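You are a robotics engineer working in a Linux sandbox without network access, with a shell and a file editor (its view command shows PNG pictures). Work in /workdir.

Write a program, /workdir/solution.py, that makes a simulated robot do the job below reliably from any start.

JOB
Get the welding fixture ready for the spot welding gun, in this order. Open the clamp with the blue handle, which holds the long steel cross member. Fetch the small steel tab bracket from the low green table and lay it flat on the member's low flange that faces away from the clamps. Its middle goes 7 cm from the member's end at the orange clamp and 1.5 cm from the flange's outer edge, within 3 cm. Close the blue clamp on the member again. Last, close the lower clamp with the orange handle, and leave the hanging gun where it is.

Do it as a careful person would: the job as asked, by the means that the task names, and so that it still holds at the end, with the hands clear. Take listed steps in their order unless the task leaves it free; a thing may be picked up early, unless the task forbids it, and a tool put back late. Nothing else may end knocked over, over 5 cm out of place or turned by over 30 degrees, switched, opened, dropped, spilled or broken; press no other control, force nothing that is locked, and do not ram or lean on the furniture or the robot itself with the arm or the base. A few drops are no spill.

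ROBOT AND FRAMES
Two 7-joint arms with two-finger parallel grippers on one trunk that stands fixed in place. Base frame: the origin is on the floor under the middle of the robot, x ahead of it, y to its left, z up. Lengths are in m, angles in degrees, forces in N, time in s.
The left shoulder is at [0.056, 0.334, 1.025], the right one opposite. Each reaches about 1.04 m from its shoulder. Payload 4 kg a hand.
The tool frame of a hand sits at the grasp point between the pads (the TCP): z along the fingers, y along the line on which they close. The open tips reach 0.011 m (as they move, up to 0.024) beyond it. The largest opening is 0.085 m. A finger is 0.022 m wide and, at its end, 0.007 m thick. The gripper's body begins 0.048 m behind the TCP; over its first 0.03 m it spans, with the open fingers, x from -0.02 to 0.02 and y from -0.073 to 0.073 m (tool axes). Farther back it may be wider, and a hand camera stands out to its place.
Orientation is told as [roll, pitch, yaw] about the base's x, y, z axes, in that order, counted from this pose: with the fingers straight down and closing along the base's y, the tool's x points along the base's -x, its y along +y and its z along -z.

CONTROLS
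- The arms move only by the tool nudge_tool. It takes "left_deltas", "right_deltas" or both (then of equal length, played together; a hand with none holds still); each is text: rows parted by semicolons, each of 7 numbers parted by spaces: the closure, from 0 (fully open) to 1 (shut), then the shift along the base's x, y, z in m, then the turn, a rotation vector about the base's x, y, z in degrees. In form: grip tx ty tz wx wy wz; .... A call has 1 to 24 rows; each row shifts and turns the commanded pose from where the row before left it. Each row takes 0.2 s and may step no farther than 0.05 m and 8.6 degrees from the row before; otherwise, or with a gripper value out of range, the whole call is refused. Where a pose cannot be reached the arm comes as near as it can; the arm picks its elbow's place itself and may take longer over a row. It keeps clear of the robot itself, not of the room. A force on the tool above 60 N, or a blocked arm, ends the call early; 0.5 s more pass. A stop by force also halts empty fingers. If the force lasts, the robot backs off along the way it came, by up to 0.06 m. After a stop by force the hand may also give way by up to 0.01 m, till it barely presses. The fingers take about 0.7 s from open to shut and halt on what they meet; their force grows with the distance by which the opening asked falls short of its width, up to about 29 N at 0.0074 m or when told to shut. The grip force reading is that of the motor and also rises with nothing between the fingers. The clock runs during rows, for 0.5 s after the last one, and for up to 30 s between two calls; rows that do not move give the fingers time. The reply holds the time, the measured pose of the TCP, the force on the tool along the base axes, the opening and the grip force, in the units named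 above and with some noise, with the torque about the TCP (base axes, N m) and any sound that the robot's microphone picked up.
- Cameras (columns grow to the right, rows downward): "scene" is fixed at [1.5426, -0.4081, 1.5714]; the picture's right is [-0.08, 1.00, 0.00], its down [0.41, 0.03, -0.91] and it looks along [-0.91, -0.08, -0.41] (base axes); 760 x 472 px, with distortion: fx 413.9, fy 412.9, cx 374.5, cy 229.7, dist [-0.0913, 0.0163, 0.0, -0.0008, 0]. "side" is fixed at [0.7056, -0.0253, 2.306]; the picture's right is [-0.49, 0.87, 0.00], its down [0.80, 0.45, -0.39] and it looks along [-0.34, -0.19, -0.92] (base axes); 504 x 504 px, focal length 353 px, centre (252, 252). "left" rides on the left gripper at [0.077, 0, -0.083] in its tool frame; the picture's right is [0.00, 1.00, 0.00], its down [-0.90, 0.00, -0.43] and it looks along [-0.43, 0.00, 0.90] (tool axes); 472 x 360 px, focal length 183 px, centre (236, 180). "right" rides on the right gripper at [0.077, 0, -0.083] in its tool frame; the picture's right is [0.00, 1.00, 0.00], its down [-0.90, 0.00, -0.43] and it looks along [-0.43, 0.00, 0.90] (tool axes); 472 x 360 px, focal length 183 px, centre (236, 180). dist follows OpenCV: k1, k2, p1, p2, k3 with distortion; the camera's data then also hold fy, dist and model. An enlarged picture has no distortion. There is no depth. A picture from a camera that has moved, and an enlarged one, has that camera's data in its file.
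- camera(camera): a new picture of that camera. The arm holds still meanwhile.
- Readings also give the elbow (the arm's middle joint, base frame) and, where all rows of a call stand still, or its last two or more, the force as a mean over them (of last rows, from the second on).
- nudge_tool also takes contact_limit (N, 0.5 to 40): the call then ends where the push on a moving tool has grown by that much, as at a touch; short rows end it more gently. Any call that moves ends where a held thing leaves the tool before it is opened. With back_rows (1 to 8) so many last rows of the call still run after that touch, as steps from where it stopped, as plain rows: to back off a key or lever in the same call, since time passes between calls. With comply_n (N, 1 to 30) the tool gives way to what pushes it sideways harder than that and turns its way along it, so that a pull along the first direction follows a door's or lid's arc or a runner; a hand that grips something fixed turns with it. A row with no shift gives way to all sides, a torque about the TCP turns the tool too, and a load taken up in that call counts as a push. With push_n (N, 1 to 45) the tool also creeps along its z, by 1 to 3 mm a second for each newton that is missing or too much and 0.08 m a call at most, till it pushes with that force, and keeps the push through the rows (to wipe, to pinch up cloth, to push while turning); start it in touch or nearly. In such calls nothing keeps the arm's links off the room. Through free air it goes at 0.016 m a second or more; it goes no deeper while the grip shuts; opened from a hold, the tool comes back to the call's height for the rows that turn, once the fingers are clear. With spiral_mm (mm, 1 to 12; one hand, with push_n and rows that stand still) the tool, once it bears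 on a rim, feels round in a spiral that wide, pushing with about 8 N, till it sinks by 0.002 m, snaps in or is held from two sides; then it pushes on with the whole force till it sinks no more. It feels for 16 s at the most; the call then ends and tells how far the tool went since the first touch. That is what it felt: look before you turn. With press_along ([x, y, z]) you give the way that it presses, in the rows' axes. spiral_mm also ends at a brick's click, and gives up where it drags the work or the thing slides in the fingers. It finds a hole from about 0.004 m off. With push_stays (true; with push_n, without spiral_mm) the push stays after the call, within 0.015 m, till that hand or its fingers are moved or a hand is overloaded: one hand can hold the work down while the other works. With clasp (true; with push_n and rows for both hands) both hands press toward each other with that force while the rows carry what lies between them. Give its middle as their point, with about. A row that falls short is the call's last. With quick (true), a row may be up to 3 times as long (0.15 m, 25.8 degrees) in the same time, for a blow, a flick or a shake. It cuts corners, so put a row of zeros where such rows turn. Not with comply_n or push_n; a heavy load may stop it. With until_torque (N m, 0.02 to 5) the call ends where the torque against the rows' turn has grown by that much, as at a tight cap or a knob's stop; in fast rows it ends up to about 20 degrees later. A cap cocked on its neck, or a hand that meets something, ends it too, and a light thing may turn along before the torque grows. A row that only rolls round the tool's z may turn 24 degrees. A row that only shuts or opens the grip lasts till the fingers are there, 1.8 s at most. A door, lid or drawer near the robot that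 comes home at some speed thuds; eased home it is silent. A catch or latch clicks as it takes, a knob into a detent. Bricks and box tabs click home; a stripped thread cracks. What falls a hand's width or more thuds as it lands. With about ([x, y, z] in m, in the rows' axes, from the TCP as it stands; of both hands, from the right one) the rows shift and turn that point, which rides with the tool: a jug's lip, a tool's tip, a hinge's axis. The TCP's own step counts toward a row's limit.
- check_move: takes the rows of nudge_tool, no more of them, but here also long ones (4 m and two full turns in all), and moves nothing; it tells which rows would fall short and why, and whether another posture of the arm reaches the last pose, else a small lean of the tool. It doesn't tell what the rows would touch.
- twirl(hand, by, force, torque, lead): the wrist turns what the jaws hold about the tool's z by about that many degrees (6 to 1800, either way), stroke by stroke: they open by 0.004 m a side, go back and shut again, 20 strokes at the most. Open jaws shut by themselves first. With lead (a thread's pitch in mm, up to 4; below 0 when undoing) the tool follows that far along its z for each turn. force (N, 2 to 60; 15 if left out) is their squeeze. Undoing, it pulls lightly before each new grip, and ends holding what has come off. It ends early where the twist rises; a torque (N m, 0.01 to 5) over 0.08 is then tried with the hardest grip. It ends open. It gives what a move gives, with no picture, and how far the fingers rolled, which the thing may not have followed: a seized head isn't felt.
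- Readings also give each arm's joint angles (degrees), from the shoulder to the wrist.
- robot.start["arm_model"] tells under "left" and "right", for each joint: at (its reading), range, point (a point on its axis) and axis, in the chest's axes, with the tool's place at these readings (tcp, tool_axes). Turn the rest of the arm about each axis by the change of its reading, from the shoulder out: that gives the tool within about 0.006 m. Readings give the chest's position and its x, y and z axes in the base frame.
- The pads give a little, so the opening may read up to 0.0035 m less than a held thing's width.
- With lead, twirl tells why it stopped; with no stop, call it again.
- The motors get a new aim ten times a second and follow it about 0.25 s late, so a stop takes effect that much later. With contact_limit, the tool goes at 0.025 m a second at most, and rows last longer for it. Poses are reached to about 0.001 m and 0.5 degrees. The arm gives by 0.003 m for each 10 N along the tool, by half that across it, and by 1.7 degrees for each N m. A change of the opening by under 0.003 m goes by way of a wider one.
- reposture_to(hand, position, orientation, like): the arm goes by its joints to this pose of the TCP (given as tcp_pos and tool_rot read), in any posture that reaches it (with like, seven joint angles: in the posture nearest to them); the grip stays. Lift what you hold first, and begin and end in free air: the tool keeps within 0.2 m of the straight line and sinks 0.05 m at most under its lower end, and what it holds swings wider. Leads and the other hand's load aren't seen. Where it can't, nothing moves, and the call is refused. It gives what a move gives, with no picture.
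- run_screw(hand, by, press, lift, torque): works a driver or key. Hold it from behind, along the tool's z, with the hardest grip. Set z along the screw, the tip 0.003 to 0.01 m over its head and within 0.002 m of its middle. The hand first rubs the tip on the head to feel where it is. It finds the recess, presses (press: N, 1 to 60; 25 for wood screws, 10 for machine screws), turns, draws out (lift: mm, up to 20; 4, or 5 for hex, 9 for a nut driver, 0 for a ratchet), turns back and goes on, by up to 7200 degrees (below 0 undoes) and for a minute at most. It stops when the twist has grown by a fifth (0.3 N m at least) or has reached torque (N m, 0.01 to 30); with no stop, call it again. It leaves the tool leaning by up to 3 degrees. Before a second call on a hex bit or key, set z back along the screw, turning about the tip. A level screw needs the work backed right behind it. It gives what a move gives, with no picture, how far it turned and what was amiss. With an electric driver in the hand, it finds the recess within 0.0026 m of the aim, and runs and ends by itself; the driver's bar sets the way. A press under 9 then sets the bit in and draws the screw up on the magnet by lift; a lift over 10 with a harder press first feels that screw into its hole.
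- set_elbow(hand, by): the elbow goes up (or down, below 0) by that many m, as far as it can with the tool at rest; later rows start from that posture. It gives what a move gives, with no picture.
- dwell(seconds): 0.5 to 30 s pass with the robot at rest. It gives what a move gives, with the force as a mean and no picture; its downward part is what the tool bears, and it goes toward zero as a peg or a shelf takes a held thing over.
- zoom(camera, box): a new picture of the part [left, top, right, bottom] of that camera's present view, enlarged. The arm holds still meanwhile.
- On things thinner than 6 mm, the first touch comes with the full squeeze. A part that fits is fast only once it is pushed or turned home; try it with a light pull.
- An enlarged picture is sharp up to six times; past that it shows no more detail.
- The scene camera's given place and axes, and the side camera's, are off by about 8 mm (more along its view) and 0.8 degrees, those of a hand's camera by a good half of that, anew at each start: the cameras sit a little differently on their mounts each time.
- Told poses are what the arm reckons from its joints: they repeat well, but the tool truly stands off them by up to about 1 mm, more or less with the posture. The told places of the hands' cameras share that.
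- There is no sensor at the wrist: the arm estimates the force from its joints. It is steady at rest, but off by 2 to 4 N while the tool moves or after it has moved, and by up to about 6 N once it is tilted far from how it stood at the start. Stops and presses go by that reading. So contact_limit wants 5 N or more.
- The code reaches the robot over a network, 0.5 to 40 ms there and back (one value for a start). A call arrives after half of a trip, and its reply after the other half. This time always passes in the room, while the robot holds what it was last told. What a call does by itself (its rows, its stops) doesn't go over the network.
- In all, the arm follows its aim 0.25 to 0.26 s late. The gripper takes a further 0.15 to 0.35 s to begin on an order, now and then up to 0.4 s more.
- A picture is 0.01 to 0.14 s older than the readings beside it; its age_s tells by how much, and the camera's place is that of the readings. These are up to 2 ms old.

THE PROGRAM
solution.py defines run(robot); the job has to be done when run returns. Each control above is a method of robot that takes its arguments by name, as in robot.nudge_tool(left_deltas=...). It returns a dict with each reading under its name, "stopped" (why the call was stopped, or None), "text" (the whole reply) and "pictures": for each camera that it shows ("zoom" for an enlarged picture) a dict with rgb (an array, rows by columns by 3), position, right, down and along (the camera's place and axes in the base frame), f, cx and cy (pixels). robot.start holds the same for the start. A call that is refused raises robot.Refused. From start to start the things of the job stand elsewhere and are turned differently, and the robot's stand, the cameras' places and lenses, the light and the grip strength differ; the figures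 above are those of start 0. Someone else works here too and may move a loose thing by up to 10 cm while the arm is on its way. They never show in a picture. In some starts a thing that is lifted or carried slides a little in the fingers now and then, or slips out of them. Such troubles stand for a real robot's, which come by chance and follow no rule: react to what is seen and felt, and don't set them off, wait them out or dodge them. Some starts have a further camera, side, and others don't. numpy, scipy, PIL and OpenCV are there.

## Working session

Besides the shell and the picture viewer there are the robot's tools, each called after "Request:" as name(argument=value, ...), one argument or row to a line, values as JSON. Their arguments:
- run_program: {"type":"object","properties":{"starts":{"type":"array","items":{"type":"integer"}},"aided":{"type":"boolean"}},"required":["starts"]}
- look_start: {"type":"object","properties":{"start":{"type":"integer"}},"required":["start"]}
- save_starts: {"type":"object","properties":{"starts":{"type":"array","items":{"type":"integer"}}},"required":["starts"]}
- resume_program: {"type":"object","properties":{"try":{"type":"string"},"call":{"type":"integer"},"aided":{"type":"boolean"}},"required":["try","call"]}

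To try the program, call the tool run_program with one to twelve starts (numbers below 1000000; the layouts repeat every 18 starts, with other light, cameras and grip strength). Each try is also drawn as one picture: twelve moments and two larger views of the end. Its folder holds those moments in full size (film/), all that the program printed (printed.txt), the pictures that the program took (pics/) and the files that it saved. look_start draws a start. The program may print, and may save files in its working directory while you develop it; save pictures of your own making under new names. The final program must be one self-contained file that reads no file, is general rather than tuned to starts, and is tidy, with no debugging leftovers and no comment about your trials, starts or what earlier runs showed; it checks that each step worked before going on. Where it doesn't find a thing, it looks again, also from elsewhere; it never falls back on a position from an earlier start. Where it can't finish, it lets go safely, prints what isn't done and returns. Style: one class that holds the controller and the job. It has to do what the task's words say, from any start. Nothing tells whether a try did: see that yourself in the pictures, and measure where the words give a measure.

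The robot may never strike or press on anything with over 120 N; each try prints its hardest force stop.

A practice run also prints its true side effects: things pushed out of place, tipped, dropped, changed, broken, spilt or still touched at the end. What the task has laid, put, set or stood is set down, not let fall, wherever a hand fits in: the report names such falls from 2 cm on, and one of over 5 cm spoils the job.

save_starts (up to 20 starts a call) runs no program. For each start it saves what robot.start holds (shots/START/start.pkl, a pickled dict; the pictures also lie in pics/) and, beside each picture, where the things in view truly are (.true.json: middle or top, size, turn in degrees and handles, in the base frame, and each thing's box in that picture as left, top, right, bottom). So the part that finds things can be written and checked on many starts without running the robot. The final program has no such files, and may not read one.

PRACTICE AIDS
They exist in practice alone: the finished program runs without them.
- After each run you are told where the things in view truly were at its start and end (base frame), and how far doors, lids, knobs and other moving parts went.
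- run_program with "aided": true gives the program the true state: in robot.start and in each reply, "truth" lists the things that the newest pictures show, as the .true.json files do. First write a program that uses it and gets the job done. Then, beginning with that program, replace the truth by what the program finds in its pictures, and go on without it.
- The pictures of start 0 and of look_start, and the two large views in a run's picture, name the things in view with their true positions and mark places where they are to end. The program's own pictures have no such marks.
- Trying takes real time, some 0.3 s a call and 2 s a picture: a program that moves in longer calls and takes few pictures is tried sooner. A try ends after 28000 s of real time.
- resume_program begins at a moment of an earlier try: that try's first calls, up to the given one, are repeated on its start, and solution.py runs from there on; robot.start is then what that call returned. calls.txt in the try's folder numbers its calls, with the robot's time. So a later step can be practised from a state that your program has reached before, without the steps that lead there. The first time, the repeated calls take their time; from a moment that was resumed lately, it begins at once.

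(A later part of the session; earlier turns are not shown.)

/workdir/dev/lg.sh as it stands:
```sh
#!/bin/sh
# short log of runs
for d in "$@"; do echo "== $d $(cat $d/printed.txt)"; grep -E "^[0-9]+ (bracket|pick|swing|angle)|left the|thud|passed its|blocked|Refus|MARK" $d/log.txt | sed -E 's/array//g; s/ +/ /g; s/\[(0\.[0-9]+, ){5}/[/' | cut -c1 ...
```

Request:
run_program(
  starts=[38,39,40,41,42,43,44,45,46,47,48,49],
  aided=true,
)

```text
start 38: the program ran to its end; ended at 176 s after 70 calls; force stops 0; side effects: none; picture: runs/023_start38/film.png
truly, at the start (base frame, m): blue clamp handle middle [0.451, -0.65, 1.278], turned to -0.0 degrees (shut 0.0, open 88.0); steel tab bracket middle [0.826, -0.454, 0.591], turned 90.0 degrees; weld spot on the fixture's member top [0.638, -0.522, 1.068], turned 90.0 degrees; orange clamp handle middle [0.463, -0.307, 0.88], turned to 88.0 degrees (shut 0.0, open 88.0); rack roller middle [0.625, 0.584, 0.43], turned to 0.0 degrees (shut 0.0, open 360.0); rack roller middle [0.625, 0.485, 0.421], turned to 0.0 degrees (shut 0.0, open 360.0); rack roller middle [0.625, 0.684, 0.439], turned to 0.0 degrees (shut 0.0, open 360.0); blue clamp arm middle [0.539, -0.65, 1.185], turned to -0.2 degrees (shut -3.0, open 91.0); rack roller middle [0.625, 0.385, 0.412], turned to 0.0 degrees (shut 0.0, open 360.0); steel cross member middle [0.58, -0.61, 1.084], turned 90.0 degrees; rack roller middle [0.625, 0.783, 0.447], turned to 0.0 degrees (shut 0.0, open 360.0); orange clamp arm middle [0.463, -0.388, 0.936], turned to 88.0 degrees (shut -3.0, open 91.0); rack roller middle [0.625, 0.285, 0.404], turned to 0.0 degrees (shut 0.0, open 360.0)
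truly, at the end (base frame, m): blue clamp handle middle [0.451, -0.65, 1.278], turned to -0.0 degrees (shut 0.0, open 88.0); steel tab bracket middle [0.642, -0.517, 1.078], turned 89.0 degrees; weld spot on the fixture's member top [0.638, -0.522, 1.068], turned 90.0 degrees; orange clamp handle middle [0.463, -0.386, 0.954], turned to -0.0 degrees (shut 0.0, open 88.0); rack roller middle [0.625, 0.584, 0.43], turned to 0.0 degrees (shut 0.0, open 360.0); rack roller middle [0.625, 0.485, 0.421], turned to 0.0 degrees (shut 0.0, open 360.0); rack roller middle [0.625, 0.684, 0.439], turned to 0.0 degrees (shut 0.0, open 360.0); blue clamp arm middle [0.539, -0.65, 1.185], turned to -0.2 degrees (shut -3.0, open 91.0); rack roller middle [0.625, 0.385, 0.412], turned to 0.0 degrees (shut 0.0, open 360.0); steel cross member middle [0.58, -0.61, 1.084], turned 90.0 degrees; rack roller middle [0.625, 0.783, 0.447], turned to 0.0 degrees (shut 0.0, open 360.0); orange clamp arm middle [0.463, -0.445, 0.875], turned to -0.6 degrees (shut -3.0, open 91.0); rack roller middle [0.625, 0.285, 0.404], turned to 0.0 degrees (shut 0.0, open 360.0)
truly, parts that move: blue clamp handle turns from 0 (shut) to 88 (open) degrees: -0 at the start, -0 to 88 on the way, -0 at the end; orange clamp handle turns from 0 (shut) to 88 (open) degrees: 88 at the start, -0 to 88 on the way, -0 at the end; rack roller turns from 0 (shut) to 360 (open) degrees: 0 at the start, 0 to 0 on the way, 0 at the end; rack roller turns from 0 (shut) to 360 (open) degrees: 0 at the start, 0 to 0 on the way, 0 at the end; rack roller turns from 0 (shut) to 360 (open) degrees: 0 at the start, 0 to 0 on the way, 0 at the end; blue clamp arm turns from -3 (shut) to 91 (open) degrees: -0.2 at the start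, -0.2 to 88 on the way, -0.2 at the end; rack roller turns from 0 (shut) to 360 (open) degrees: 0 at the start, 0 to 0 on the way, 0 at the end; rack roller turns from 0 (shut) to 360 (open) degrees: 0 at the start, 0 to 0 on the way, 0 at the end

start 39: the program ran to its end; ended at 365 s after 149 calls; force stops 0; side effects: none; picture: runs/023_start39/film.png
truly, at the start (base frame, m): blue clamp handle middle [0.637, 0.142, 1.278], turned to -0.0 degrees (shut 0.0, open 88.0); steel tab bracket middle [0.742, 0.534, 0.591], turned 135.0 degrees; weld spot on the fixture's member top [0.679, 0.365, 1.068], turned 135.0 degrees; orange clamp handle middle [0.403, 0.393, 0.88], turned to 88.0 degrees (shut 0.0, open 88.0); orange clamp arm middle [0.46, 0.336, 0.936], turned to 88.0 degrees (shut -3.0, open 91.0); steel cross member middle [0.7, 0.262, 1.084], turned 135.0 degrees; blue clamp arm middle [0.699, 0.204, 1.185], turned to -0.2 degrees (shut -3.0, open 91.0)
truly, at the end (base frame, m): blue clamp handle middle [0.637, 0.142, 1.278], turned to -0.0 degrees (shut 0.0, open 88.0); steel tab bracket middle [0.679, 0.367, 1.078], turned 134.0 degrees; weld spot on the fixture's member top [0.679, 0.365, 1.068], turned 135.0 degrees; orange clamp handle middle [0.459, 0.337, 0.954], turned to -0.0 degrees (shut 0.0, open 88.0); orange clamp arm middle [0.501, 0.295, 0.875], turned to -0.6 degrees (shut -3.0, open 91.0); steel cross member middle [0.7, 0.262, 1.084], turned 135.0 degrees; blue clamp arm middle [0.699, 0.204, 1.185], turned to -0.2 degrees (shut -3.0, open 91.0)
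truly, parts that move: blue clamp handle turns from 0 (shut) to 88 (open) degrees: -0 at the start, -0 to 87 on the way, -0 at the end; orange clamp handle turns from 0 (shut) to 88 (open) degrees: 88 at the start, -0 to 88 on the way, -0 at the end; orange clamp arm turns from -3 (shut) to 91 (open) degrees: 88 at the start, -0.6 to 88 on the way, -0.6 at the end; blue clamp arm turns from -3 (shut) to 91 (open) degrees: -0.2 at the start, -0.2 to 86.4 on the way, -0.2 at the end; rack roller turns from 0 (shut) to 360 (open) degrees: -1.7 at the start, -1.7 to -1.7 on the way, -1.7 at the end

start 40: the program ran to its end; ended at 218 s after 87 calls; force stops 0; side effects: none; picture: runs/023_start40/film.png
truly, at the start (base frame, m): blue clamp handle middle [0.501, -0.6, 1.278], turned to -0.0 degrees (shut 0.0, open 88.0); steel tab bracket middle [0.796, -0.408, 0.591], turned 90.0 degrees; weld spot on the fixture's member top [0.688, -0.472, 1.068], turned 90.0 degrees; orange clamp handle middle [0.513, -0.257, 0.88], turned to 88.0 degrees (shut 0.0, open 88.0); orange clamp arm middle [0.513, -0.338, 0.936], turned to 88.0 degrees (shut -3.0, open 91.0); steel cross member middle [0.63, -0.56, 1.084], turned 90.0 degrees; blue clamp arm middle [0.589, -0.6, 1.185], turned to -0.2 degrees (shut -3.0, open 91.0)
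truly, at the end (base frame, m): blue clamp handle middle [0.501, -0.6, 1.278], turned to -0.0 degrees (shut 0.0, open 88.0); steel tab bracket middle [0.691, -0.479, 1.078], turned 91.0 degrees; weld spot on the fixture's member top [0.688, -0.472, 1.068], turned 90.0 degrees; orange clamp handle middle [0.513, -0.336, 0.954], turned to -0.0 degrees (shut 0.0, open 88.0); orange clamp arm middle [0.513, -0.395, 0.875], turned to -0.6 degrees (shut -3.0, open 91.0); steel cross member middle [0.63, -0.56, 1.084], turned 90.0 degrees; blue clamp arm middle [0.589, -0.6, 1.185], turned to -0.2 degrees (shut -3.0, open 91.0)
truly, parts that move: blue clamp handle turns from 0 (shut) to 88 (open) degrees: -0 at the start, -0 to 88 on the way, -0 at the end; orange clamp handle turns from 0 (shut) to 88 (open) degrees: 88 at the start, -0 to 88 on the way, -0 at the end; orange clamp arm turns from -3 (shut) to 91 (open) degrees: 88 at the start, -0.6 to 88 on the way, -0.6 at the end; blue clamp arm turns from -3 (shut) to 91 (open) degrees: -0.2 at the start, -0.2 to 88 on the way, -0.2 at the end; rack roller turns from 0 (shut) to 360 (open) degrees: -1.7 at the start, -1.7 to -1.7 on the way, -1.7 at the end; rack roller turns from 0 (shut) to 360 (open) degrees: -1.7 at the start, -1.7 to -1.7 on the way, -1.7 at the end; rack roller turns from 0 (shut) to 360 (open) degrees: -1.8 at the start, -1.8 to -1.8 on the way, -1.8 at the end

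start 41: the program ran to its end; ended at 179 s after 74 calls; force stops 0; side effects: none; picture: runs/023_start41/film.png
truly, at the start (base frame, m): blue clamp handle middle [0.451, -0.75, 1.278], turned to -0.0 degrees (shut 0.0, open 88.0); steel tab bracket middle [0.654, -0.505, 0.591], turned 90.0 degrees; weld spot on the fixture's member top [0.638, -0.622, 1.068], turned 90.0 degrees; orange clamp handle middle [0.463, -0.407, 0.88], turned to 88.0 degrees (shut 0.0, open 88.0); rack roller middle [0.625, 0.573, 0.882], turned to 0.0 degrees (shut 0.0, open 360.0); rack roller middle [0.625, 0.67, 0.903], turned to 0.0 degrees (shut 0.0, open 360.0); rack roller middle [0.625, 0.475, 0.861], turned to -2.0 degrees (shut 0.0, open 360.0); blue clamp arm middle [0.539, -0.75, 1.185], turned to -0.2 degrees (shut -3.0, open 91.0); orange clamp arm middle [0.463, -0.488, 0.936], turned to 88.0 degrees (shut -3.0, open 91.0); rack roller middle [0.625, 0.768, 0.924], turned to 0.0 degrees (shut 0.0, open 360.0); steel cross member middle [0.58, -0.71, 1.084], turned 90.0 degrees; rack roller middle [0.625, 0.377, 0.841], turned to -1.9 degrees (shut 0.0, open 360.0)
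truly, at the end (base frame, m): blue clamp handle middle [0.451, -0.75, 1.278], turned to -0.0 degrees (shut 0.0, open 88.0); steel tab bracket middle [0.639, -0.623, 1.078], turned 90.0 degrees; weld spot on the fixture's member top [0.638, -0.622, 1.068], turned 90.0 degrees; orange clamp handle middle [0.463, -0.486, 0.954], turned to -0.0 degrees (shut 0.0, open 88.0); rack roller middle [0.625, 0.573, 0.882], turned to 0.0 degrees (shut 0.0, open 360.0); rack roller middle [0.625, 0.67, 0.903], turned to 0.0 degrees (shut 0.0, open 360.0); rack roller middle [0.625, 0.475, 0.861], turned to -2.0 degrees (shut 0.0, open 360.0); blue clamp arm middle [0.539, -0.75, 1.185], turned to -0.2 degrees (shut -3.0, open 91.0); orange clamp arm middle [0.463, -0.545, 0.875], turned to -0.6 degrees (shut -3.0, open 91.0); rack roller middle [0.625, 0.768, 0.924], turned to 0.0 degrees (shut 0.0, open 360.0); steel cross member middle [0.58, -0.71, 1.084], turned 90.0 degrees; rack roller middle [0.625, 0.377, 0.841], turned to -1.9 degrees (shut 0.0, open 360.0)
truly, parts that move: blue clamp handle turns from 0 (shut) to 88 (open) degrees: -0 at the start, -0 to 87.8 on the way, -0 at the end; orange clamp handle turns from 0 (shut) to 88 (open) degrees: 88 at the start, -0 to 88 on the way, -0 at the end; rack roller turns from 0 (shut) to 360 (open) degrees: 0 at the start, 0 to 0 on the way, 0 at the end; rack roller turns from 0 (shut) to 360 (open) degrees: 0 at the start, 0 to 0 on the way, 0 at the end; rack roller turns from 0 (shut) to 360 (open) degrees: -2 at the start, -2 to -2 on the way, -2 at the end; blue clamp arm turns from -3 (shut) to 91 (open) degrees: -0.2 at the start, -0.2 to 87.6 on the way, -0.2 at the end; orange clamp arm turns from -3 (shut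) to 91 (open) degrees: 88 at the start, -0.6 to 88 on the way, -0.6 at the end; rack roller turns from 0 (shut) to 360 (open) degrees: 0 at the start, 0 to 0 on the way, 0 at the end

start 42: the program ran to its end; ended at 187 s after 69 calls; force stops 0; side effects: none; picture: runs/023_start42/film.png
truly, at the start (base frame, m): blue clamp handle middle [0.451, -0.65, 1.278], turned to -0.0 degrees (shut 0.0, open 88.0); steel tab bracket middle [0.664, -0.439, 0.591], turned 90.0 degrees; weld spot on the fixture's member top [0.638, -0.522, 1.068], turned 90.0 degrees; orange clamp handle middle [0.463, -0.307, 0.88], turned to 88.0 degrees (shut 0.0, open 88.0); orange clamp arm middle [0.463, -0.388, 0.936], turned to 88.0 degrees (shut -3.0, open 91.0); steel cross member middle [0.58, -0.61, 1.084], turned 90.0 degrees; rack roller middle [0.625, 0.584, 0.43], turned to 0.0 degrees (shut 0.0, open 360.0); rack roller middle [0.625, 0.485, 0.421], turned to 0.0 degrees (shut 0.0, open 360.0); blue clamp arm middle [0.539, -0.65, 1.185], turned to -0.2 degrees (shut -3.0, open 91.0); rack roller middle [0.625, 0.684, 0.439], turned to 0.0 degrees (shut 0.0, open 360.0); rack roller middle [0.625, 0.385, 0.412], turned to 0.0 degrees (shut 0.0, open 360.0); rack roller middle [0.625, 0.783, 0.447], turned to 0.0 degrees (shut 0.0, open 360.0); rack roller middle [0.625, 0.285, 0.404], turned to 0.0 degrees (shut 0.0, open 360.0)
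truly, at the end (base frame, m): blue clamp handle middle [0.451, -0.65, 1.278], turned to -0.0 degrees (shut 0.0, open 88.0); steel tab bracket middle [0.643, -0.52, 1.078], turned 90.0 degrees; weld spot on the fixture's member top [0.638, -0.522, 1.068], turned 90.0 degrees; orange clamp handle middle [0.463, -0.386, 0.954], turned to -0.0 degrees (shut 0.0, open 88.0); orange clamp arm middle [0.463, -0.445, 0.875], turned to -0.6 degrees (shut -3.0, open 91.0); steel cross member middle [0.58, -0.61, 1.084], turned 90.0 degrees; rack roller middle [0.625, 0.584, 0.43], turned to 0.0 degrees (shut 0.0, open 360.0); rack roller middle [0.625, 0.485, 0.421], turned to 0.0 degrees (shut 0.0, open 360.0); blue clamp arm middle [0.539, -0.65, 1.185], turned to -0.2 degrees (shut -3.0, open 91.0); rack roller middle [0.625, 0.684, 0.439], turned to 0.0 degrees (shut 0.0, open 360.0); rack roller middle [0.625, 0.385, 0.412], turned to 0.0 degrees (shut 0.0, open 360.0); rack roller middle [0.625, 0.783, 0.447], turned to 0.0 degrees (shut 0.0, open 360.0); rack roller middle [0.625, 0.285, 0.404], turned to 0.0 degrees (shut 0.0, open 360.0)
truly, parts that move: blue clamp handle turns from 0 (shut) to 88 (open) degrees: -0 at the start, -0 to 88 on the way, -0 at the end; orange clamp handle turns from 0 (shut) to 88 (open) degrees: 88 at the start, -0 to 88 on the way, -0 at the end; orange clamp arm turns from -3 (shut) to 91 (open) degrees: 88 at the start, -0.6 to 88 on the way, -0.6 at the end; rack roller turns from 0 (shut) to 360 (open) degrees: 0 at the start, 0 to 0 on the way, 0 at the end; rack roller turns from 0 (shut) to 360 (open) degrees: 0 at the start, 0 to 0 on the way, 0 at the end; blue clamp arm turns from -3 (shut) to 91 (open) degrees: -0.2 at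 the start, -0.2 to 88 on the way, -0.2 at the end; rack roller turns from 0 (shut) to 360 (open) degrees: 0 at the start, 0 to 0 on the way, 0 at the end; rack roller turns from 0 (shut) to 360 (open) degrees: 0 at the start, 0 to 0 on the way, 0 at the end

start 43: the program ran to its end; ended at 228 s after 87 calls; force stops 0; side effects: none; picture: runs/023_start43/film.png
truly, at the start (base frame, m): blue clamp handle middle [0.637, 0.142, 1.278], turned to -0.0 degrees (shut 0.0, open 88.0); steel tab bracket middle [0.642, 0.477, 0.591], turned 135.0 degrees; weld spot on the fixture's member top [0.679, 0.365, 1.068], turned 135.0 degrees; orange clamp handle middle [0.403, 0.393, 0.88], turned to 88.0 degrees (shut 0.0, open 88.0); orange clamp arm middle [0.46, 0.336, 0.936], turned to 88.0 degrees (shut -3.0, open 91.0); steel cross member middle [0.7, 0.262, 1.084], turned 135.0 degrees; blue clamp arm middle [0.699, 0.204, 1.185], turned to -0.2 degrees (shut -3.0, open 91.0)
truly, at the end (base frame, m): blue clamp handle middle [0.637, 0.142, 1.278], turned to -0.0 degrees (shut 0.0, open 88.0); steel tab bracket middle [0.679, 0.366, 1.078], turned 135.0 degrees; weld spot on the fixture's member top [0.679, 0.365, 1.068], turned 135.0 degrees; orange clamp handle middle [0.459, 0.337, 0.954], turned to -0.0 degrees (shut 0.0, open 88.0); orange clamp arm middle [0.501, 0.295, 0.875], turned to -0.6 degrees (shut -3.0, open 91.0); steel cross member middle [0.7, 0.262, 1.084], turned 135.0 degrees; blue clamp arm middle [0.699, 0.204, 1.185], turned to -0.2 degrees (shut -3.0, open 91.0)
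truly, parts that move: blue clamp handle turns from 0 (shut) to 88 (open) degrees: -0 at the start, -0 to 88 on the way, -0 at the end; orange clamp handle turns from 0 (shut) to 88 (open) degrees: 88 at the start, 0 to 88 on the way, -0 at the end; orange clamp arm turns from -3 (shut) to 91 (open) degrees: 88 at the start, -0.6 to 88 on the way, -0.6 at the end; blue clamp arm turns from -3 (shut) to 91 (open) degrees: -0.2 at the start, -0.2 to 88 on the way, -0.2 at the end; rack roller turns from 0 (shut) to 360 (open) degrees: -1.7 at the start, -1.7 to -1.7 on the way, -1.7 at the end

start 44: the program ran to its end; ended at 185 s after 76 calls; force stops 0; side effects: none; picture: runs/023_start44/film.png
truly, at the start (base frame, m): blue clamp handle middle [0.451, -0.75, 1.278], turned to -0.0 degrees (shut 0.0, open 88.0); steel tab bracket middle [0.721, -0.55, 0.591], turned 90.0 degrees; weld spot on the fixture's member top [0.638, -0.622, 1.068], turned 90.0 degrees; orange clamp handle middle [0.463, -0.407, 0.88], turned to 88.0 degrees (shut 0.0, open 88.0); rack roller middle [0.625, 0.573, 0.882], turned to 0.0 degrees (shut 0.0, open 360.0); rack roller middle [0.625, 0.67, 0.903], turned to 0.0 degrees (shut 0.0, open 360.0); rack roller middle [0.625, 0.475, 0.861], turned to -2.0 degrees (shut 0.0, open 360.0); blue clamp arm middle [0.539, -0.75, 1.185], turned to -0.2 degrees (shut -3.0, open 91.0); orange clamp arm middle [0.463, -0.488, 0.936], turned to 88.0 degrees (shut -3.0, open 91.0); rack roller middle [0.625, 0.768, 0.924], turned to 0.0 degrees (shut 0.0, open 360.0); steel cross member middle [0.58, -0.71, 1.084], turned 90.0 degrees; rack roller middle [0.625, 0.377, 0.841], turned to -1.9 degrees (shut 0.0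, open 360.0)
truly, at the end (base frame, m): blue clamp handle middle [0.451, -0.75, 1.278], turned to -0.0 degrees (shut 0.0, open 88.0); steel tab bracket middle [0.635, -0.619, 1.078], turned 90.0 degrees; weld spot on the fixture's member top [0.638, -0.622, 1.068], turned 90.0 degrees; orange clamp handle middle [0.463, -0.486, 0.954], turned to 0.1 degrees (shut 0.0, open 88.0); rack roller middle [0.625, 0.573, 0.882], turned to 0.0 degrees (shut 0.0, open 360.0); rack roller middle [0.625, 0.67, 0.903], turned to 0.0 degrees (shut 0.0, open 360.0); rack roller middle [0.625, 0.475, 0.861], turned to -2.0 degrees (shut 0.0, open 360.0); blue clamp arm middle [0.539, -0.75, 1.185], turned to -0.2 degrees (shut -3.0, open 91.0); orange clamp arm middle [0.463, -0.545, 0.875], turned to -0.6 degrees (shut -3.0, open 91.0); rack roller middle [0.625, 0.768, 0.924], turned to 0.0 degrees (shut 0.0, open 360.0); steel cross member middle [0.58, -0.71, 1.084], turned 90.0 degrees; rack roller middle [0.625, 0.377, 0.841], turned to -1.9 degrees (shut 0.0, open 360.0)
truly, parts that move: blue clamp handle turns from 0 (shut) to 88 (open) degrees: -0 at the start, -0 to 88 on the way, -0 at the end; orange clamp handle turns from 0 (shut) to 88 (open) degrees: 88 at the start, 0.1 to 88 on the way, 0.1 at the end; rack roller turns from 0 (shut) to 360 (open) degrees: 0 at the start, 0 to 0 on the way, 0 at the end; rack roller turns from 0 (shut) to 360 (open) degrees: 0 at the start, 0 to 0 on the way, 0 at the end; rack roller turns from 0 (shut) to 360 (open) degrees: -2 at the start, -2 to -2 on the way, -2 at the end; blue clamp arm turns from -3 (shut) to 91 (open) degrees: -0.2 at the start, -0.2 to 88 on the way, -0.2 at the end; orange clamp arm turns from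 -3 (shut) to 91 (open) degrees: 88 at the start, -0.6 to 88 on the way, -0.6 at the end; rack roller turns from 0 (shut) to 360 (open) degrees: 0 at the start, 0 to 0 on the way, 0 at the end

start 45: the program ran to its end; ended at 188 s after 76 calls; force stops 0; side effects: none; picture: runs/023_start45/film.png
truly, at the start (base frame, m): blue clamp handle middle [0.5, 0.601, 1.278], turned to -0.0 degrees (shut 0.0, open 88.0); steel tab bracket middle [0.291, 0.827, 0.591], turned -180.0 degrees; weld spot on the fixture's member top [0.372, 0.788, 1.068], turned -180.0 degrees; orange clamp handle middle [0.157, 0.613, 0.88], turned to 88.0 degrees (shut 0.0, open 88.0); orange clamp arm middle [0.238, 0.613, 0.936], turned to 88.0 degrees (shut -3.0, open 91.0); steel cross member middle [0.46, 0.73, 1.084], turned 180.0 degrees; blue clamp arm middle [0.5, 0.689, 1.185], turned to -0.2 degrees (shut -3.0, open 91.0)
truly, at the end (base frame, m): blue clamp handle middle [0.5, 0.601, 1.278], turned to -0.0 degrees (shut 0.0, open 88.0); steel tab bracket middle [0.373, 0.792, 1.078], turned -1.0 degrees; weld spot on the fixture's member top [0.372, 0.788, 1.068], turned -180.0 degrees; orange clamp handle middle [0.236, 0.613, 0.954], turned to -0.0 degrees (shut 0.0, open 88.0); orange clamp arm middle [0.295, 0.613, 0.875], turned to -0.6 degrees (shut -3.0, open 91.0); steel cross member middle [0.46, 0.73, 1.084], turned 180.0 degrees; blue clamp arm middle [0.5, 0.689, 1.185], turned to -0.2 degrees (shut -3.0, open 91.0)
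truly, parts that move: blue clamp handle turns from 0 (shut) to 88 (open) degrees: -0 at the start, -0 to 88 on the way, -0 at the end; orange clamp handle turns from 0 (shut) to 88 (open) degrees: 88 at the start, 0 to 88 on the way, -0 at the end; orange clamp arm turns from -3 (shut) to 91 (open) degrees: 88 at the start, -0.6 to 88 on the way, -0.6 at the end; blue clamp arm turns from -3 (shut) to 91 (open) degrees: -0.2 at the start, -0.2 to 88 on the way, -0.2 at the end; rack roller turns from 0 (shut) to 360 (open) degrees: -1.7 at the start, -1.7 to -1.7 on the way, -1.7 at the end; moving electrode arm turns from 0 (shut) to 5 (open) degrees: -0 at the start, -0 to -0 on the way, -0 at the end

start 46: the program ran to its end; ended at 252 s after 94 calls; force stops 0; side effects: none; picture: runs/023_start46/film.png
truly, at the start (base frame, m): blue clamp handle middle [0.451, -0.65, 1.278], turned to -0.0 degrees (shut 0.0, open 88.0); steel tab bracket middle [0.662, -0.451, 0.591], turned 90.0 degrees; weld spot on the fixture's member top [0.638, -0.522, 1.068], turned 90.0 degrees; orange clamp handle middle [0.463, -0.307, 0.88], turned to 88.0 degrees (shut 0.0, open 88.0); rack roller middle [0.625, 0.584, 0.43], turned to 0.0 degrees (shut 0.0, open 360.0); rack roller middle [0.625, 0.485, 0.421], turned to 0.0 degrees (shut 0.0, open 360.0); rack roller middle [0.625, 0.684, 0.439], turned to 0.0 degrees (shut 0.0, open 360.0); blue clamp arm middle [0.539, -0.65, 1.185], turned to -0.2 degrees (shut -3.0, open 91.0); rack roller middle [0.625, 0.385, 0.412], turned to 0.0 degrees (shut 0.0, open 360.0); steel cross member middle [0.58, -0.61, 1.084], turned 90.0 degrees; orange clamp arm middle [0.463, -0.388, 0.936], turned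 to 88.0 degrees (shut -3.0, open 91.0); rack roller middle [0.625, 0.285, 0.404], turned to 0.0 degrees (shut 0.0, open 360.0)
truly, at the end (base frame, m): blue clamp handle middle [0.451, -0.65, 1.278], turned to -0.0 degrees (shut 0.0, open 88.0); steel tab bracket middle [0.637, -0.52, 1.078], turned -89.0 degrees; weld spot on the fixture's member top [0.638, -0.522, 1.068], turned 90.0 degrees; orange clamp handle middle [0.463, -0.386, 0.954], turned to -0.0 degrees (shut 0.0, open 88.0); rack roller middle [0.625, 0.584, 0.43], turned to 0.0 degrees (shut 0.0, open 360.0); rack roller middle [0.625, 0.485, 0.421], turned to 0.0 degrees (shut 0.0, open 360.0); rack roller middle [0.625, 0.684, 0.439], turned to 0.0 degrees (shut 0.0, open 360.0); blue clamp arm middle [0.539, -0.65, 1.185], turned to -0.2 degrees (shut -3.0, open 91.0); rack roller middle [0.625, 0.385, 0.412], turned to 0.0 degrees (shut 0.0, open 360.0); steel cross member middle [0.58, -0.61, 1.084], turned 90.0 degrees; orange clamp arm middle [0.463, -0.445, 0.875], turned to -0.6 degrees (shut -3.0, open 91.0); rack roller middle [0.625, 0.285, 0.404], turned to 0.0 degrees (shut 0.0, open 360.0)
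truly, parts that move: blue clamp handle turns from 0 (shut) to 88 (open) degrees: -0 at the start, -0 to 88 on the way, -0 at the end; orange clamp handle turns from 0 (shut) to 88 (open) degrees: 88 at the start, -0 to 88 on the way, -0 at the end; rack roller turns from 0 (shut) to 360 (open) degrees: 0 at the start, 0 to 0 on the way, 0 at the end; rack roller turns from 0 (shut) to 360 (open) degrees: 0 at the start, 0 to 0 on the way, 0 at the end; rack roller turns from 0 (shut) to 360 (open) degrees: 0 at the start, 0 to 0 on the way, 0 at the end; blue clamp arm turns from -3 (shut) to 91 (open) degrees: -0.2 at the start, -0.2 to 88 on the way, -0.2 at the end; rack roller turns from 0 (shut) to 360 (open) degrees: 0 at the start, 0 to 0 on the way, 0 at the end; orange clamp arm turns from -3 (shut) to 91 (open) degrees: 88 at the start, -0.6 to 88 on the way, -0.6 at the end

start 47: the program ran to its end; ended at 179 s after 69 calls; force stops 0; side effects: none; picture: runs/023_start47/film.png
truly, at the start (base frame, m): blue clamp handle middle [0.451, -0.65, 1.278], turned to -0.0 degrees (shut 0.0, open 88.0); steel tab bracket middle [0.742, -0.439, 0.591], turned 90.0 degrees; weld spot on the fixture's member top [0.638, -0.522, 1.068], turned 90.0 degrees; orange clamp handle middle [0.463, -0.307, 0.88], turned to 88.0 degrees (shut 0.0, open 88.0); blue clamp arm middle [0.539, -0.65, 1.185], turned to -0.2 degrees (shut -3.0, open 91.0); steel cross member middle [0.58, -0.61, 1.084], turned 90.0 degrees; orange clamp arm middle [0.463, -0.388, 0.936], turned to 88.0 degrees (shut -3.0, open 91.0); black crate middle [0.64, 0.646, 1.54], turned 82.0 degrees
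truly, at the end (base frame, m): blue clamp handle middle [0.451, -0.65, 1.278], turned to -0.0 degrees (shut 0.0, open 88.0); steel tab bracket middle [0.639, -0.523, 1.078], turned 90.0 degrees; weld spot on the fixture's member top [0.638, -0.522, 1.068], turned 90.0 degrees; orange clamp handle middle [0.463, -0.386, 0.954], turned to -0.0 degrees (shut 0.0, open 88.0); blue clamp arm middle [0.539, -0.65, 1.185], turned to -0.2 degrees (shut -3.0, open 91.0); steel cross member middle [0.58, -0.61, 1.084], turned 90.0 degrees; orange clamp arm middle [0.463, -0.445, 0.875], turned to -0.6 degrees (shut -3.0, open 91.0); black crate middle [0.64, 0.646, 1.54], turned 82.0 degrees
truly, parts that move: blue clamp handle turns from 0 (shut) to 88 (open) degrees: -0 at the start, -0 to 87.9 on the way, -0 at the end; orange clamp handle turns from 0 (shut) to 88 (open) degrees: 88 at the start, -0 to 88 on the way, -0 at the end; blue clamp arm turns from -3 (shut) to 91 (open) degrees: -0.2 at the start, -0.2 to 87.8 on the way, -0.2 at the end; orange clamp arm turns from -3 (shut) to 91 (open) degrees: 88 at the start, -0.6 to 88 on the way, -0.6 at the end; rack roller turns from 0 (shut) to 360 (open) degrees: -1.7 at the start, -1.7 to -1.7 on the way, -1.7 at the end

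start 48: the program ran to its end; ended at 215 s after 77 calls; force stops 0; side effects: none; picture: runs/023_start48/film.png
truly, at the start (base frame, m): blue clamp handle middle [0.637, 0.142, 1.278], turned to -0.0 degrees (shut 0.0, open 88.0); steel tab bracket middle [0.661, 0.47, 0.591], turned 135.0 degrees; weld spot on the fixture's member top [0.679, 0.365, 1.068], turned 135.0 degrees; orange clamp handle middle [0.403, 0.393, 0.88], turned to 88.0 degrees (shut 0.0, open 88.0); orange clamp arm middle [0.46, 0.336, 0.936], turned to 88.0 degrees (shut -3.0, open 91.0); steel cross member middle [0.7, 0.262, 1.084], turned 135.0 degrees; blue clamp arm middle [0.699, 0.204, 1.185], turned to -0.2 degrees (shut -3.0, open 91.0)
truly, at the end (base frame, m): blue clamp handle middle [0.637, 0.142, 1.278], turned to -0.0 degrees (shut 0.0, open 88.0); steel tab bracket middle [0.68, 0.366, 1.078], turned -45.0 degrees; weld spot on the fixture's member top [0.679, 0.365, 1.068], turned 135.0 degrees; orange clamp handle middle [0.459, 0.337, 0.954], turned to 0.2 degrees (shut 0.0, open 88.0); orange clamp arm middle [0.501, 0.295, 0.875], turned to -0.6 degrees (shut -3.0, open 91.0); steel cross member middle [0.7, 0.262, 1.084], turned 135.0 degrees; blue clamp arm middle [0.699, 0.204, 1.185], turned to -0.2 degrees (shut -3.0, open 91.0)
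truly, parts that move: blue clamp handle turns from 0 (shut) to 88 (open) degrees: -0 at the start, -0 to 87.3 on the way, -0 at the end; orange clamp handle turns from 0 (shut) to 88 (open) degrees: 88 at the start, 0.2 to 88 on the way, 0.2 at the end; orange clamp arm turns from -3 (shut) to 91 (open) degrees: 88 at the start, -0.6 to 88 on the way, -0.6 at the end; blue clamp arm turns from -3 (shut) to 91 (open) degrees: -0.2 at the start, -0.2 to 86.9 on the way, -0.2 at the end; rack roller turns from 0 (shut) to 360 (open) degrees: -1.7 at the start, -1.7 to -1.7 on the way, -1.7 at the end; moving electrode arm turns from 0 (shut) to 5 (open) degrees: -0 at the start, -0 to -0 on the way, -0 at the end

start 49: the program ran to its end; ended at 333 s after 122 calls; force stops 0; side effects: none; picture: runs/023_start49/film.png
truly, at the start (base frame, m): blue clamp handle middle [0.637, 0.142, 1.278], turned to -0.0 degrees (shut 0.0, open 88.0); steel tab bracket middle [0.701, 0.489, 0.591], turned 135.0 degrees; weld spot on the fixture's member top [0.679, 0.365, 1.068], turned 135.0 degrees; orange clamp handle middle [0.403, 0.393, 0.88], turned to 88.0 degrees (shut 0.0, open 88.0); orange clamp arm middle [0.46, 0.336, 0.936], turned to 88.0 degrees (shut -3.0, open 91.0); steel cross member middle [0.7, 0.262, 1.084], turned 135.0 degrees; blue clamp arm middle [0.699, 0.204, 1.185], turned to -0.2 degrees (shut -3.0, open 91.0)
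truly, at the end (base frame, m): blue clamp handle middle [0.637, 0.142, 1.278], turned to -0.0 degrees (shut 0.0, open 88.0); steel tab bracket middle [0.678, 0.368, 1.078], turned 135.0 degrees; weld spot on the fixture's member top [0.679, 0.365, 1.068], turned 135.0 degrees; orange clamp handle middle [0.459, 0.337, 0.954], turned to -0.0 degrees (shut 0.0, open 88.0); orange clamp arm middle [0.501, 0.295, 0.875], turned to -0.6 degrees (shut -3.0, open 91.0); steel cross member middle [0.7, 0.262, 1.084], turned 135.0 degrees; blue clamp arm middle [0.699, 0.204, 1.185], turned to -0.2 degrees (shut -3.0, open 91.0)
truly, parts that move: blue clamp handle turns from 0 (shut) to 88 (open) degrees: -0 at the start, -0 to 87.5 on the way, -0 at the end; orange clamp handle turns from 0 (shut) to 88 (open) degrees: 88 at the start, -0 to 88 on the way, -0 at the end; orange clamp arm turns from -3 (shut) to 91 (open) degrees: 88 at the start, -0.6 to 88 on the way, -0.6 at the end; blue clamp arm turns from -3 (shut) to 91 (open) degrees: -0.2 at the start, -0.2 to 87.2 on the way, -0.2 at the end; rack roller turns from 0 (shut) to 360 (open) degrees: -1.7 at the start, -1.7 to -1.7 on the way, -1.7 at the end
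```

```bash
cd /workdir/runs; W=175 sh ../dev/lg.sh 023_start39 023_start49 023_start46 023_start40; for d in 023_*; do grep view $d/log.txt | tail -1 | sed -E 's/ +/ /g' | cut -c1-70; done
```

```text
== 023_start39 
12 swing blue 88.0 (-90, 48, 48, 0)
23 angle blue left 87.0 0.76 TRUE 87.0
29 bracket (([0.352, 0.204, 0.591]), 134.2, 0.0) [0.31, 0.37, 0.71] ERR [-1.4 -1.9 1.9] 135.0 0 AT [0.354 0.205 0.589]
29 pick (False, -15, 0, 10, 0) 0 [0.19 0.13 1.07]
33 bracket (([0.353, 0.207, 0.59 ]), 134.3, 0.3) near 0.64 ERR [-2.6 0.5 1.3] 135.0 0 AT [0.354 0.205 0.589]
39 bracket (([0.278, 0.185, 1.072]), 133.1, 14.4) in hand 0.7 [0.001, 0.002, -0.009, 14.543, -2.322, -0.953] ERR [ 0.3 -1. -5.6] 134.0 3 AT [0.279 0.186 1.078]
41 bracket (([0.194, 0.13 , 1.114]), 133.7, 16.6) in hand 0.64 [-0.0, -0.0, 0.0, 1.926, 1.218, 0.108] ERR [-0.3 0.3 -5.6] 135.0 0 AT [0.194 0.129 1.12 ]
53 bracket (([0.351, 0.21 , 0.591]), 134.6, 0.0) [0.3, 0.36, 0.64] ERR [-2.7 -1.4 1.9] 134.0 0 AT [0.354 0.209 0.589]
53 pick (False, -15, 0, 10, 0) 0 [0.19 0.13 1.07]
56 bracket (([0.353, 0.211, 0.59 ]), 134.0, 0.3) near 0.66 ERR [-2.3 0.3 1.4] 134.0 0 AT [0.354 0.209 0.589]
62 bracket (([0.277, 0.186, 1.072]), 133.6, 13.9) in hand 0.71 [0.0, 0.003, -0.008, 13.549, 0.293, -0.592] ERR [-1. 0. -6.7] 134.0 3 AT [0.278 0.185 1.079]
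64 bracket (([0.194, 0.13 , 1.112]), 133.9, 21.5) in hand 0.58 [-0.0, -0.001, -0.0, 7.73, 0.381, 0.066] ERR [-0.4 1. -7. ] 134.0 0 AT [0.193 0.129 1.119]
75 bracket (([0.352, 0.212, 0.591]), 133.8, 0.0) [0.38, 0.43, 0.72] ERR [-0.4 -1.5 1.9] 134.0 0 AT [0.353 0.213 0.589]
75 pick (False, -15, 0, 5, 0) 0 [0.19 0.13 1.07]
79 bracket (([0.352, 0.214, 0.59 ]), 133.3, 0.2) near 0.66 ERR [-2. 0. 1.4] 134.0 0 AT [0.353 0.213 0.589]
85 bracket (([0.277, 0.187, 1.071]), 133.2, 16.1) in hand 0.7 [0.0, 0.003, -0.008, 15.758, 0.013, -0.57] ERR [-0.7 -0.1 -6.7] 134.0 1 AT [0.277 0.186 1.078]
87 bracket (([0.192, 0.13 , 1.114]), 133.8, 11.9) in hand 0.63 [0.0, 0.0, 0.001, -3.631, 0.362, 0.175] ERR [-0.7 -0.1 -6.5] 134.0 0 AT [0.193 0.129 1.12 ]
99 bracket (([0.35 , 0.216, 0.591]), 133.8, 0.0) [0.29, 0.37, 0.66] ERR [-3.1 -1. 1.9] 133.0 0 AT [0.353 0.215 0.589]
99 pick (False, -15, 0, 5, 0) 0 [0.19 0.13 1.07]
103 bracket (([0.351, 0.216, 0.591]), 132.7, 0.3) near 0.64 ERR [-1.8 -0.1 1.4] 133.0 0 AT [0.353 0.215 0.589]
109 bracket (([0.277, 0.186, 1.072]), 133.1, 12.1) in hand 0.72 [0.001, 0.002, -0.008, 12.009, 0.54, -0.45] ERR [-1. 0. -6.] 134.0 1 AT [0.278 0.185 1.078]
111 bracket (([0.192, 0.13 , 1.113]), 134.1, 11.4) in hand 0.63 [0.0, 0.0, 0.0, -0.607, 0.273, 0.141] ERR [-1. 0.2 -6.1] 134.0 1 AT [0.193 0.129 1.119]
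116 bracket (([0.192, 0.132, 1.078]), 133.6, 0.2) near 0.54 ERR [-2.4 1.1 2.4] 134.0 0 AT [0.193 0.129 1.076]
117 swing blue 0.0 (-90, 48, 48, 0)
129 angle blue left -2.0 0.82 TRUE -0.0
130 swing orange 0.0 (0, 45, -60, 0)
140 angle orange left -0.5 0.86 TRUE -0.0
143 bracket (([0.191, 0.133, 1.079]), 134.0, 0.1) flange 0.59 ERR [-4.1 1.3 2.9] 134.0 0 AT [0.193 0.129 1.076]
145 angle blue left 0.5 0.89 TRUE -0.0
145 angle orange left -1.0 0.91 TRUE -0.0
== 023_start49 
10 swing blue 88.0 (-90, 48, 48, 0)
20 angle blue left 87.0 0.76 TRUE 87.4
25 bracket (([0.291, 0.201, 0.591]), 135.1, 0.1) [0.27, 0.31, 0.64] ERR [-1.1 0. -0.3] 135.0 0 AT [0.291 0.201 0.591]
25 pick (False, 15, 0, 5, 0) 0 [0.19 0.13 1.07]
28 bracket (([0.29 , 0.202, 0.59 ]), 134.6, 0.2) near 0.54 ERR [-2. 0.2 -0.8] 135.0 0 AT [0.291 0.201 0.591]
35 bracket (([0.287, 0.213, 0.748]), 114.1, 5.5) in hand 0.71 [0.0, 0.006, -0.005, 3.087, 1.272, 1.056] ERR [-5.8 -2.7 -6.8] 113.0 3 AT [0.293 0.211 0.755]
38 bracket (([0.287, 0.213, 0.748]), 115.2, 6.3) in hand 0.72 [0.0, -0.0, 0.0, -0.232, 1.033, 1.019] ERR [-6. -2.3 -6.9] 113.0 3 AT [0.293 0.211 0.755]
66 bracket (([0.29 , 0.202, 0.591]), 134.0, 0.1) [0.26, 0.31, 0.63] ERR [-0. -0.4 -0.3] 134.0 0 AT [0.29 0.202 0.591]
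66 pick (False, -15, 180, 20, 0) 0 [0.19 0.13 1.07]
69 bracket (([0.29 , 0.202, 0.59 ]), 134.0, 0.5) near 0.55 ERR [ 0. -0.2 -0.8] 134.0 0 AT [0.29 0.202 0.591]
75 bracket (([0.274, 0.186, 1.08 ]), 133.1, 6.8) in hand 0.7 [0.0, -0.003, -0.004, 0.039, 0.783, -1.266] ERR [ 0.5 1.3 -3.7] 135.0 6 AT [0.273 0.185 1.083]
77 bracket (([0.191, 0.13 , 1.109]), 133.0, 1.2) in hand 0.69 [-0.597] ERR [-0.1 1.5 -3.7] 135.0 1 AT [0.19 0.129 1.112]
82 bracket (([0.187, 0.133, 1.08 ]), 134.5, 0.1) near 0.48 ERR [-3.7 0.3 1.3] 135.0 0 AT [0.19 0.131 1.078]
83 swing blue 0.0 (-105, 75, 88, 0)
95 angle blue left -0.5 0.88 TRUE -0.0
96 swing orange 0.0 (0, 45, -60, 0)
106 angle orange left -0.5 0.88 TRUE -0.0
109 bracket (([0.19 , 0.132, 1.079]), 134.6, 0.2) flange 0.58 ERR [-0.7 0.6 0.5] 135.0 0 AT [0.19 0.131 1.078]
111 angle blue left -0.5 0.9 TRUE -0.0
111 angle orange left -0.5 0.88 TRUE -0.0
== 023_start46 
10 swing blue 88.0 (-105, 75, 75, 180)
21 angle blue right 88.0 0.78 TRUE 88.0
25 bracket (([0.213, 0.199, 0.591]), 89.3, 0.1) [0.23, 0.27, 0.64] ERR [ 1.3 -0.2 -0.4] 90.0 0 AT [0.212 0.2 0.591]
25 pick (False, -15, 0, 20, 0) 0 [0.19 0.13 1.07]
28 bracket (([0.213, 0.2 , 0.59 ]), 89.6, 0.4) near 0.62 ERR [ 1. -0.1 -0.9] 90.0 0 AT [0.212 0.2 0.591]
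33 nudge 81.7 [0.2096 0.2621 0.7045] F [3.6 0.2 1.8] w 0.0 22.0 gap [0.062] ['stopped in row 4 (right hand): the held thing left the tool; the commanded pose is now the measur
36 bracket (([0.196, 0.215, 0.591]), 89.3, 0.1) [0.24, 0.28, 0.65] ERR [ 1.4 -0.5 -0.4] 90.0 0 AT [0.195 0.216 0.591]
36 pick (False, 15, 0, 5, 0) 1 [0.19 0.13 1.07]
42 bracket (([0.195, 0.216, 0.59 ]), 89.4, 0.2) near 0.51 ERR [ 0.1 0.3 -1.1] 90.0 0 AT [0.195 0.216 0.591]
49 bracket (([0.292, 0.201, 1.079]), -143.7, 3.3) in hand 0.67 [0.0, 0.002, -0.002, -2.128, 1.149, 0.994] ERR [ 0.1 -1.6 -2.4] -145.0 2 AT [0.292 0.202 1.081]
51 bracket (([0.192, 0.129, 1.104]), -88.6, 4.1) in hand 0.79 [0.0, 0.002, -0.006, -1.714, 0.687, 0.735] ERR [ 3.3 -1. -4.1] -90.0 5 AT [0.189 0.13 1.108]
56 bracket (([0.187, 0.129, 1.079]), -89.9, 0.1) near 0.47 ERR [ 0.2 -1. 0.4] -89.0 0 AT [0.187 0.131 1.078]
57 swing blue 0.0 (-90, 75, 88, 0)
72 angle blue right -0.5 0.8 TRUE -0.0
73 swing orange 0.0 (0, 45, -60, 0)
83 angle orange right 0.0 0.88 TRUE -0.0
86 bracket (([0.186, 0.13 , 1.079]), -90.0, 0.0) flange 0.62 ERR [-0.7 -0.4 0.7] -89.0 0 AT [0.187 0.131 1.078]
89 angle blue right 0.0 0.86 TRUE -0.0
89 angle orange right -1.0 0.9 TRUE -0.0
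== 023_start40 
11 swing blue 88.0 (-90, 75, 75, 180)
22 angle blue right 88.0 0.68 TRUE 88.0
26 bracket (([0.296, 0.192, 0.591]), 90.6, 0.1) [0.28, 0.33, 0.64] ERR [ 0.7 -1.5 -2.5] 90.0 0 AT [0.295 0.194 0.593]
26 pick (False, -20, 0, 10, 0) 0 [0.19 0.13 1.07]
31 bracket (([0.296, 0.193, 0.591]), 89.8, 0.2) near 0.63 ERR [ 0.8 -1. -2.6] 90.0 0 AT [0.295 0.194 0.593]
39 bracket (([0.354, 0.2 , 0.591]), 75.3, 0.0) [0.27, 0.3, 0.7] ERR [-0.3 -1.9 -2.5] 75.0 0 AT [0.354 0.202 0.593]
39 pick (False, -25, 0, 5, 0) 0 [0.19 0.13 1.07]
42 bracket (([0.355, 0.2 , 0.591]), 75.3, 0.1) near 0.7 ERR [ 0.7 -2. -2.6] 75.0 0 AT [0.354 0.202 0.593]
48 bracket (([0.277, 0.185, 1.08 ]), 86.2, 3.3) in hand 0.79 [0.0, -0.0, -0.0, -0.294, 1.893, 0.722] ERR [ 0.8 0.8 -2.5] 86.0 1 AT [0.276 0.185 1.082]
50 bracket (([0.191, 0.13 , 1.11 ]), 90.4, 5.9) in hand 0.62 [-0.0, 0.001, -0.002, 6.211, -2.038, -0.015] ERR [ 1.2 0. -3.9] 90.0 1 AT [0.189 0.13 1.113]
55 bracket (([0.192, 0.122, 1.079]), 90.7, 0.1) near 0.5 ERR [ 1.2 -0.6 -1.9] 91.0 0 AT [0.19 0.122 1.08 ]
56 swing blue 0.0 (-90, 75, 75, 180)
69 angle blue right 0.0 0.77 TRUE -0.0
70 swing orange 0.0 (0, 45, -60, 180)
80 angle orange right -2.0 0.79 TRUE -0.0
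83 bracket (([0.191, 0.123, 1.079]), 90.5, 0.1) flange 0.57 ERR [ 0.1 0.6 -1.3] 91.0 0 AT [0.19 0.122 1.08 ]
85 angle blue right 0.0 0.89 TRUE -0.0
85 angle orange right -0.5 0.92 TRUE -0.0
9 view right [1.42] 0.0017 ERR [-2.8 3.3 -0.6] -0.49 mount [ 1.3 -0.1 
11 view left [1.43] 0.002 ERR [-2.3 0.2 1.9] -0.69 mount [ 0.4 4.1 13.
10 view right [1.41] 0.0019 ERR [ 0.6 -1.4 -2.5] -0.18 mount [ 3.7 -3.
8 view right [1.48] 0.0014 ERR [ 1.3 -1.1 -1.5] -0.23 mount [ 1.5 -2.5
9 view right [1.5] 0.0015 ERR [ 0.6 0.2 -2.1] -0.23 mount [ 1.1 -0.9 -
13 view left [1.5] 0.0012 ERR [-1.4 -0.1 -0.4] -0.46 mount [ 1. 3. -2.
8 view right [1.48] 0.0014 ERR [-0.3 2.1 -0.1] -0.28 mount [ 2.6 1.2 -
9 view left [1.5] 0.0016 ERR [ 0.4 -3.7 -1. ] -0.52 mount [ 1.9 -3.8 -
9 view right [1.39] 0.0016 ERR [-0.1 -0.5 -0.3] -0.34 mount [ 2.1 2.7 
8 view right [1.39] 0.0016 ERR [ 0.8 -3.2 -0.8] -0.52 mount [ 0.6 -0.7
13 view left [1.5] 0.0014 ERR [-0.8 -1.6 0.5] -0.28 mount [-2.5 -1.2 -
9 view left [1.5] 0.0014 ERR [ 0.3 0.2 -0.2] -0.39 mount [ -1.4 -0.6 -
```

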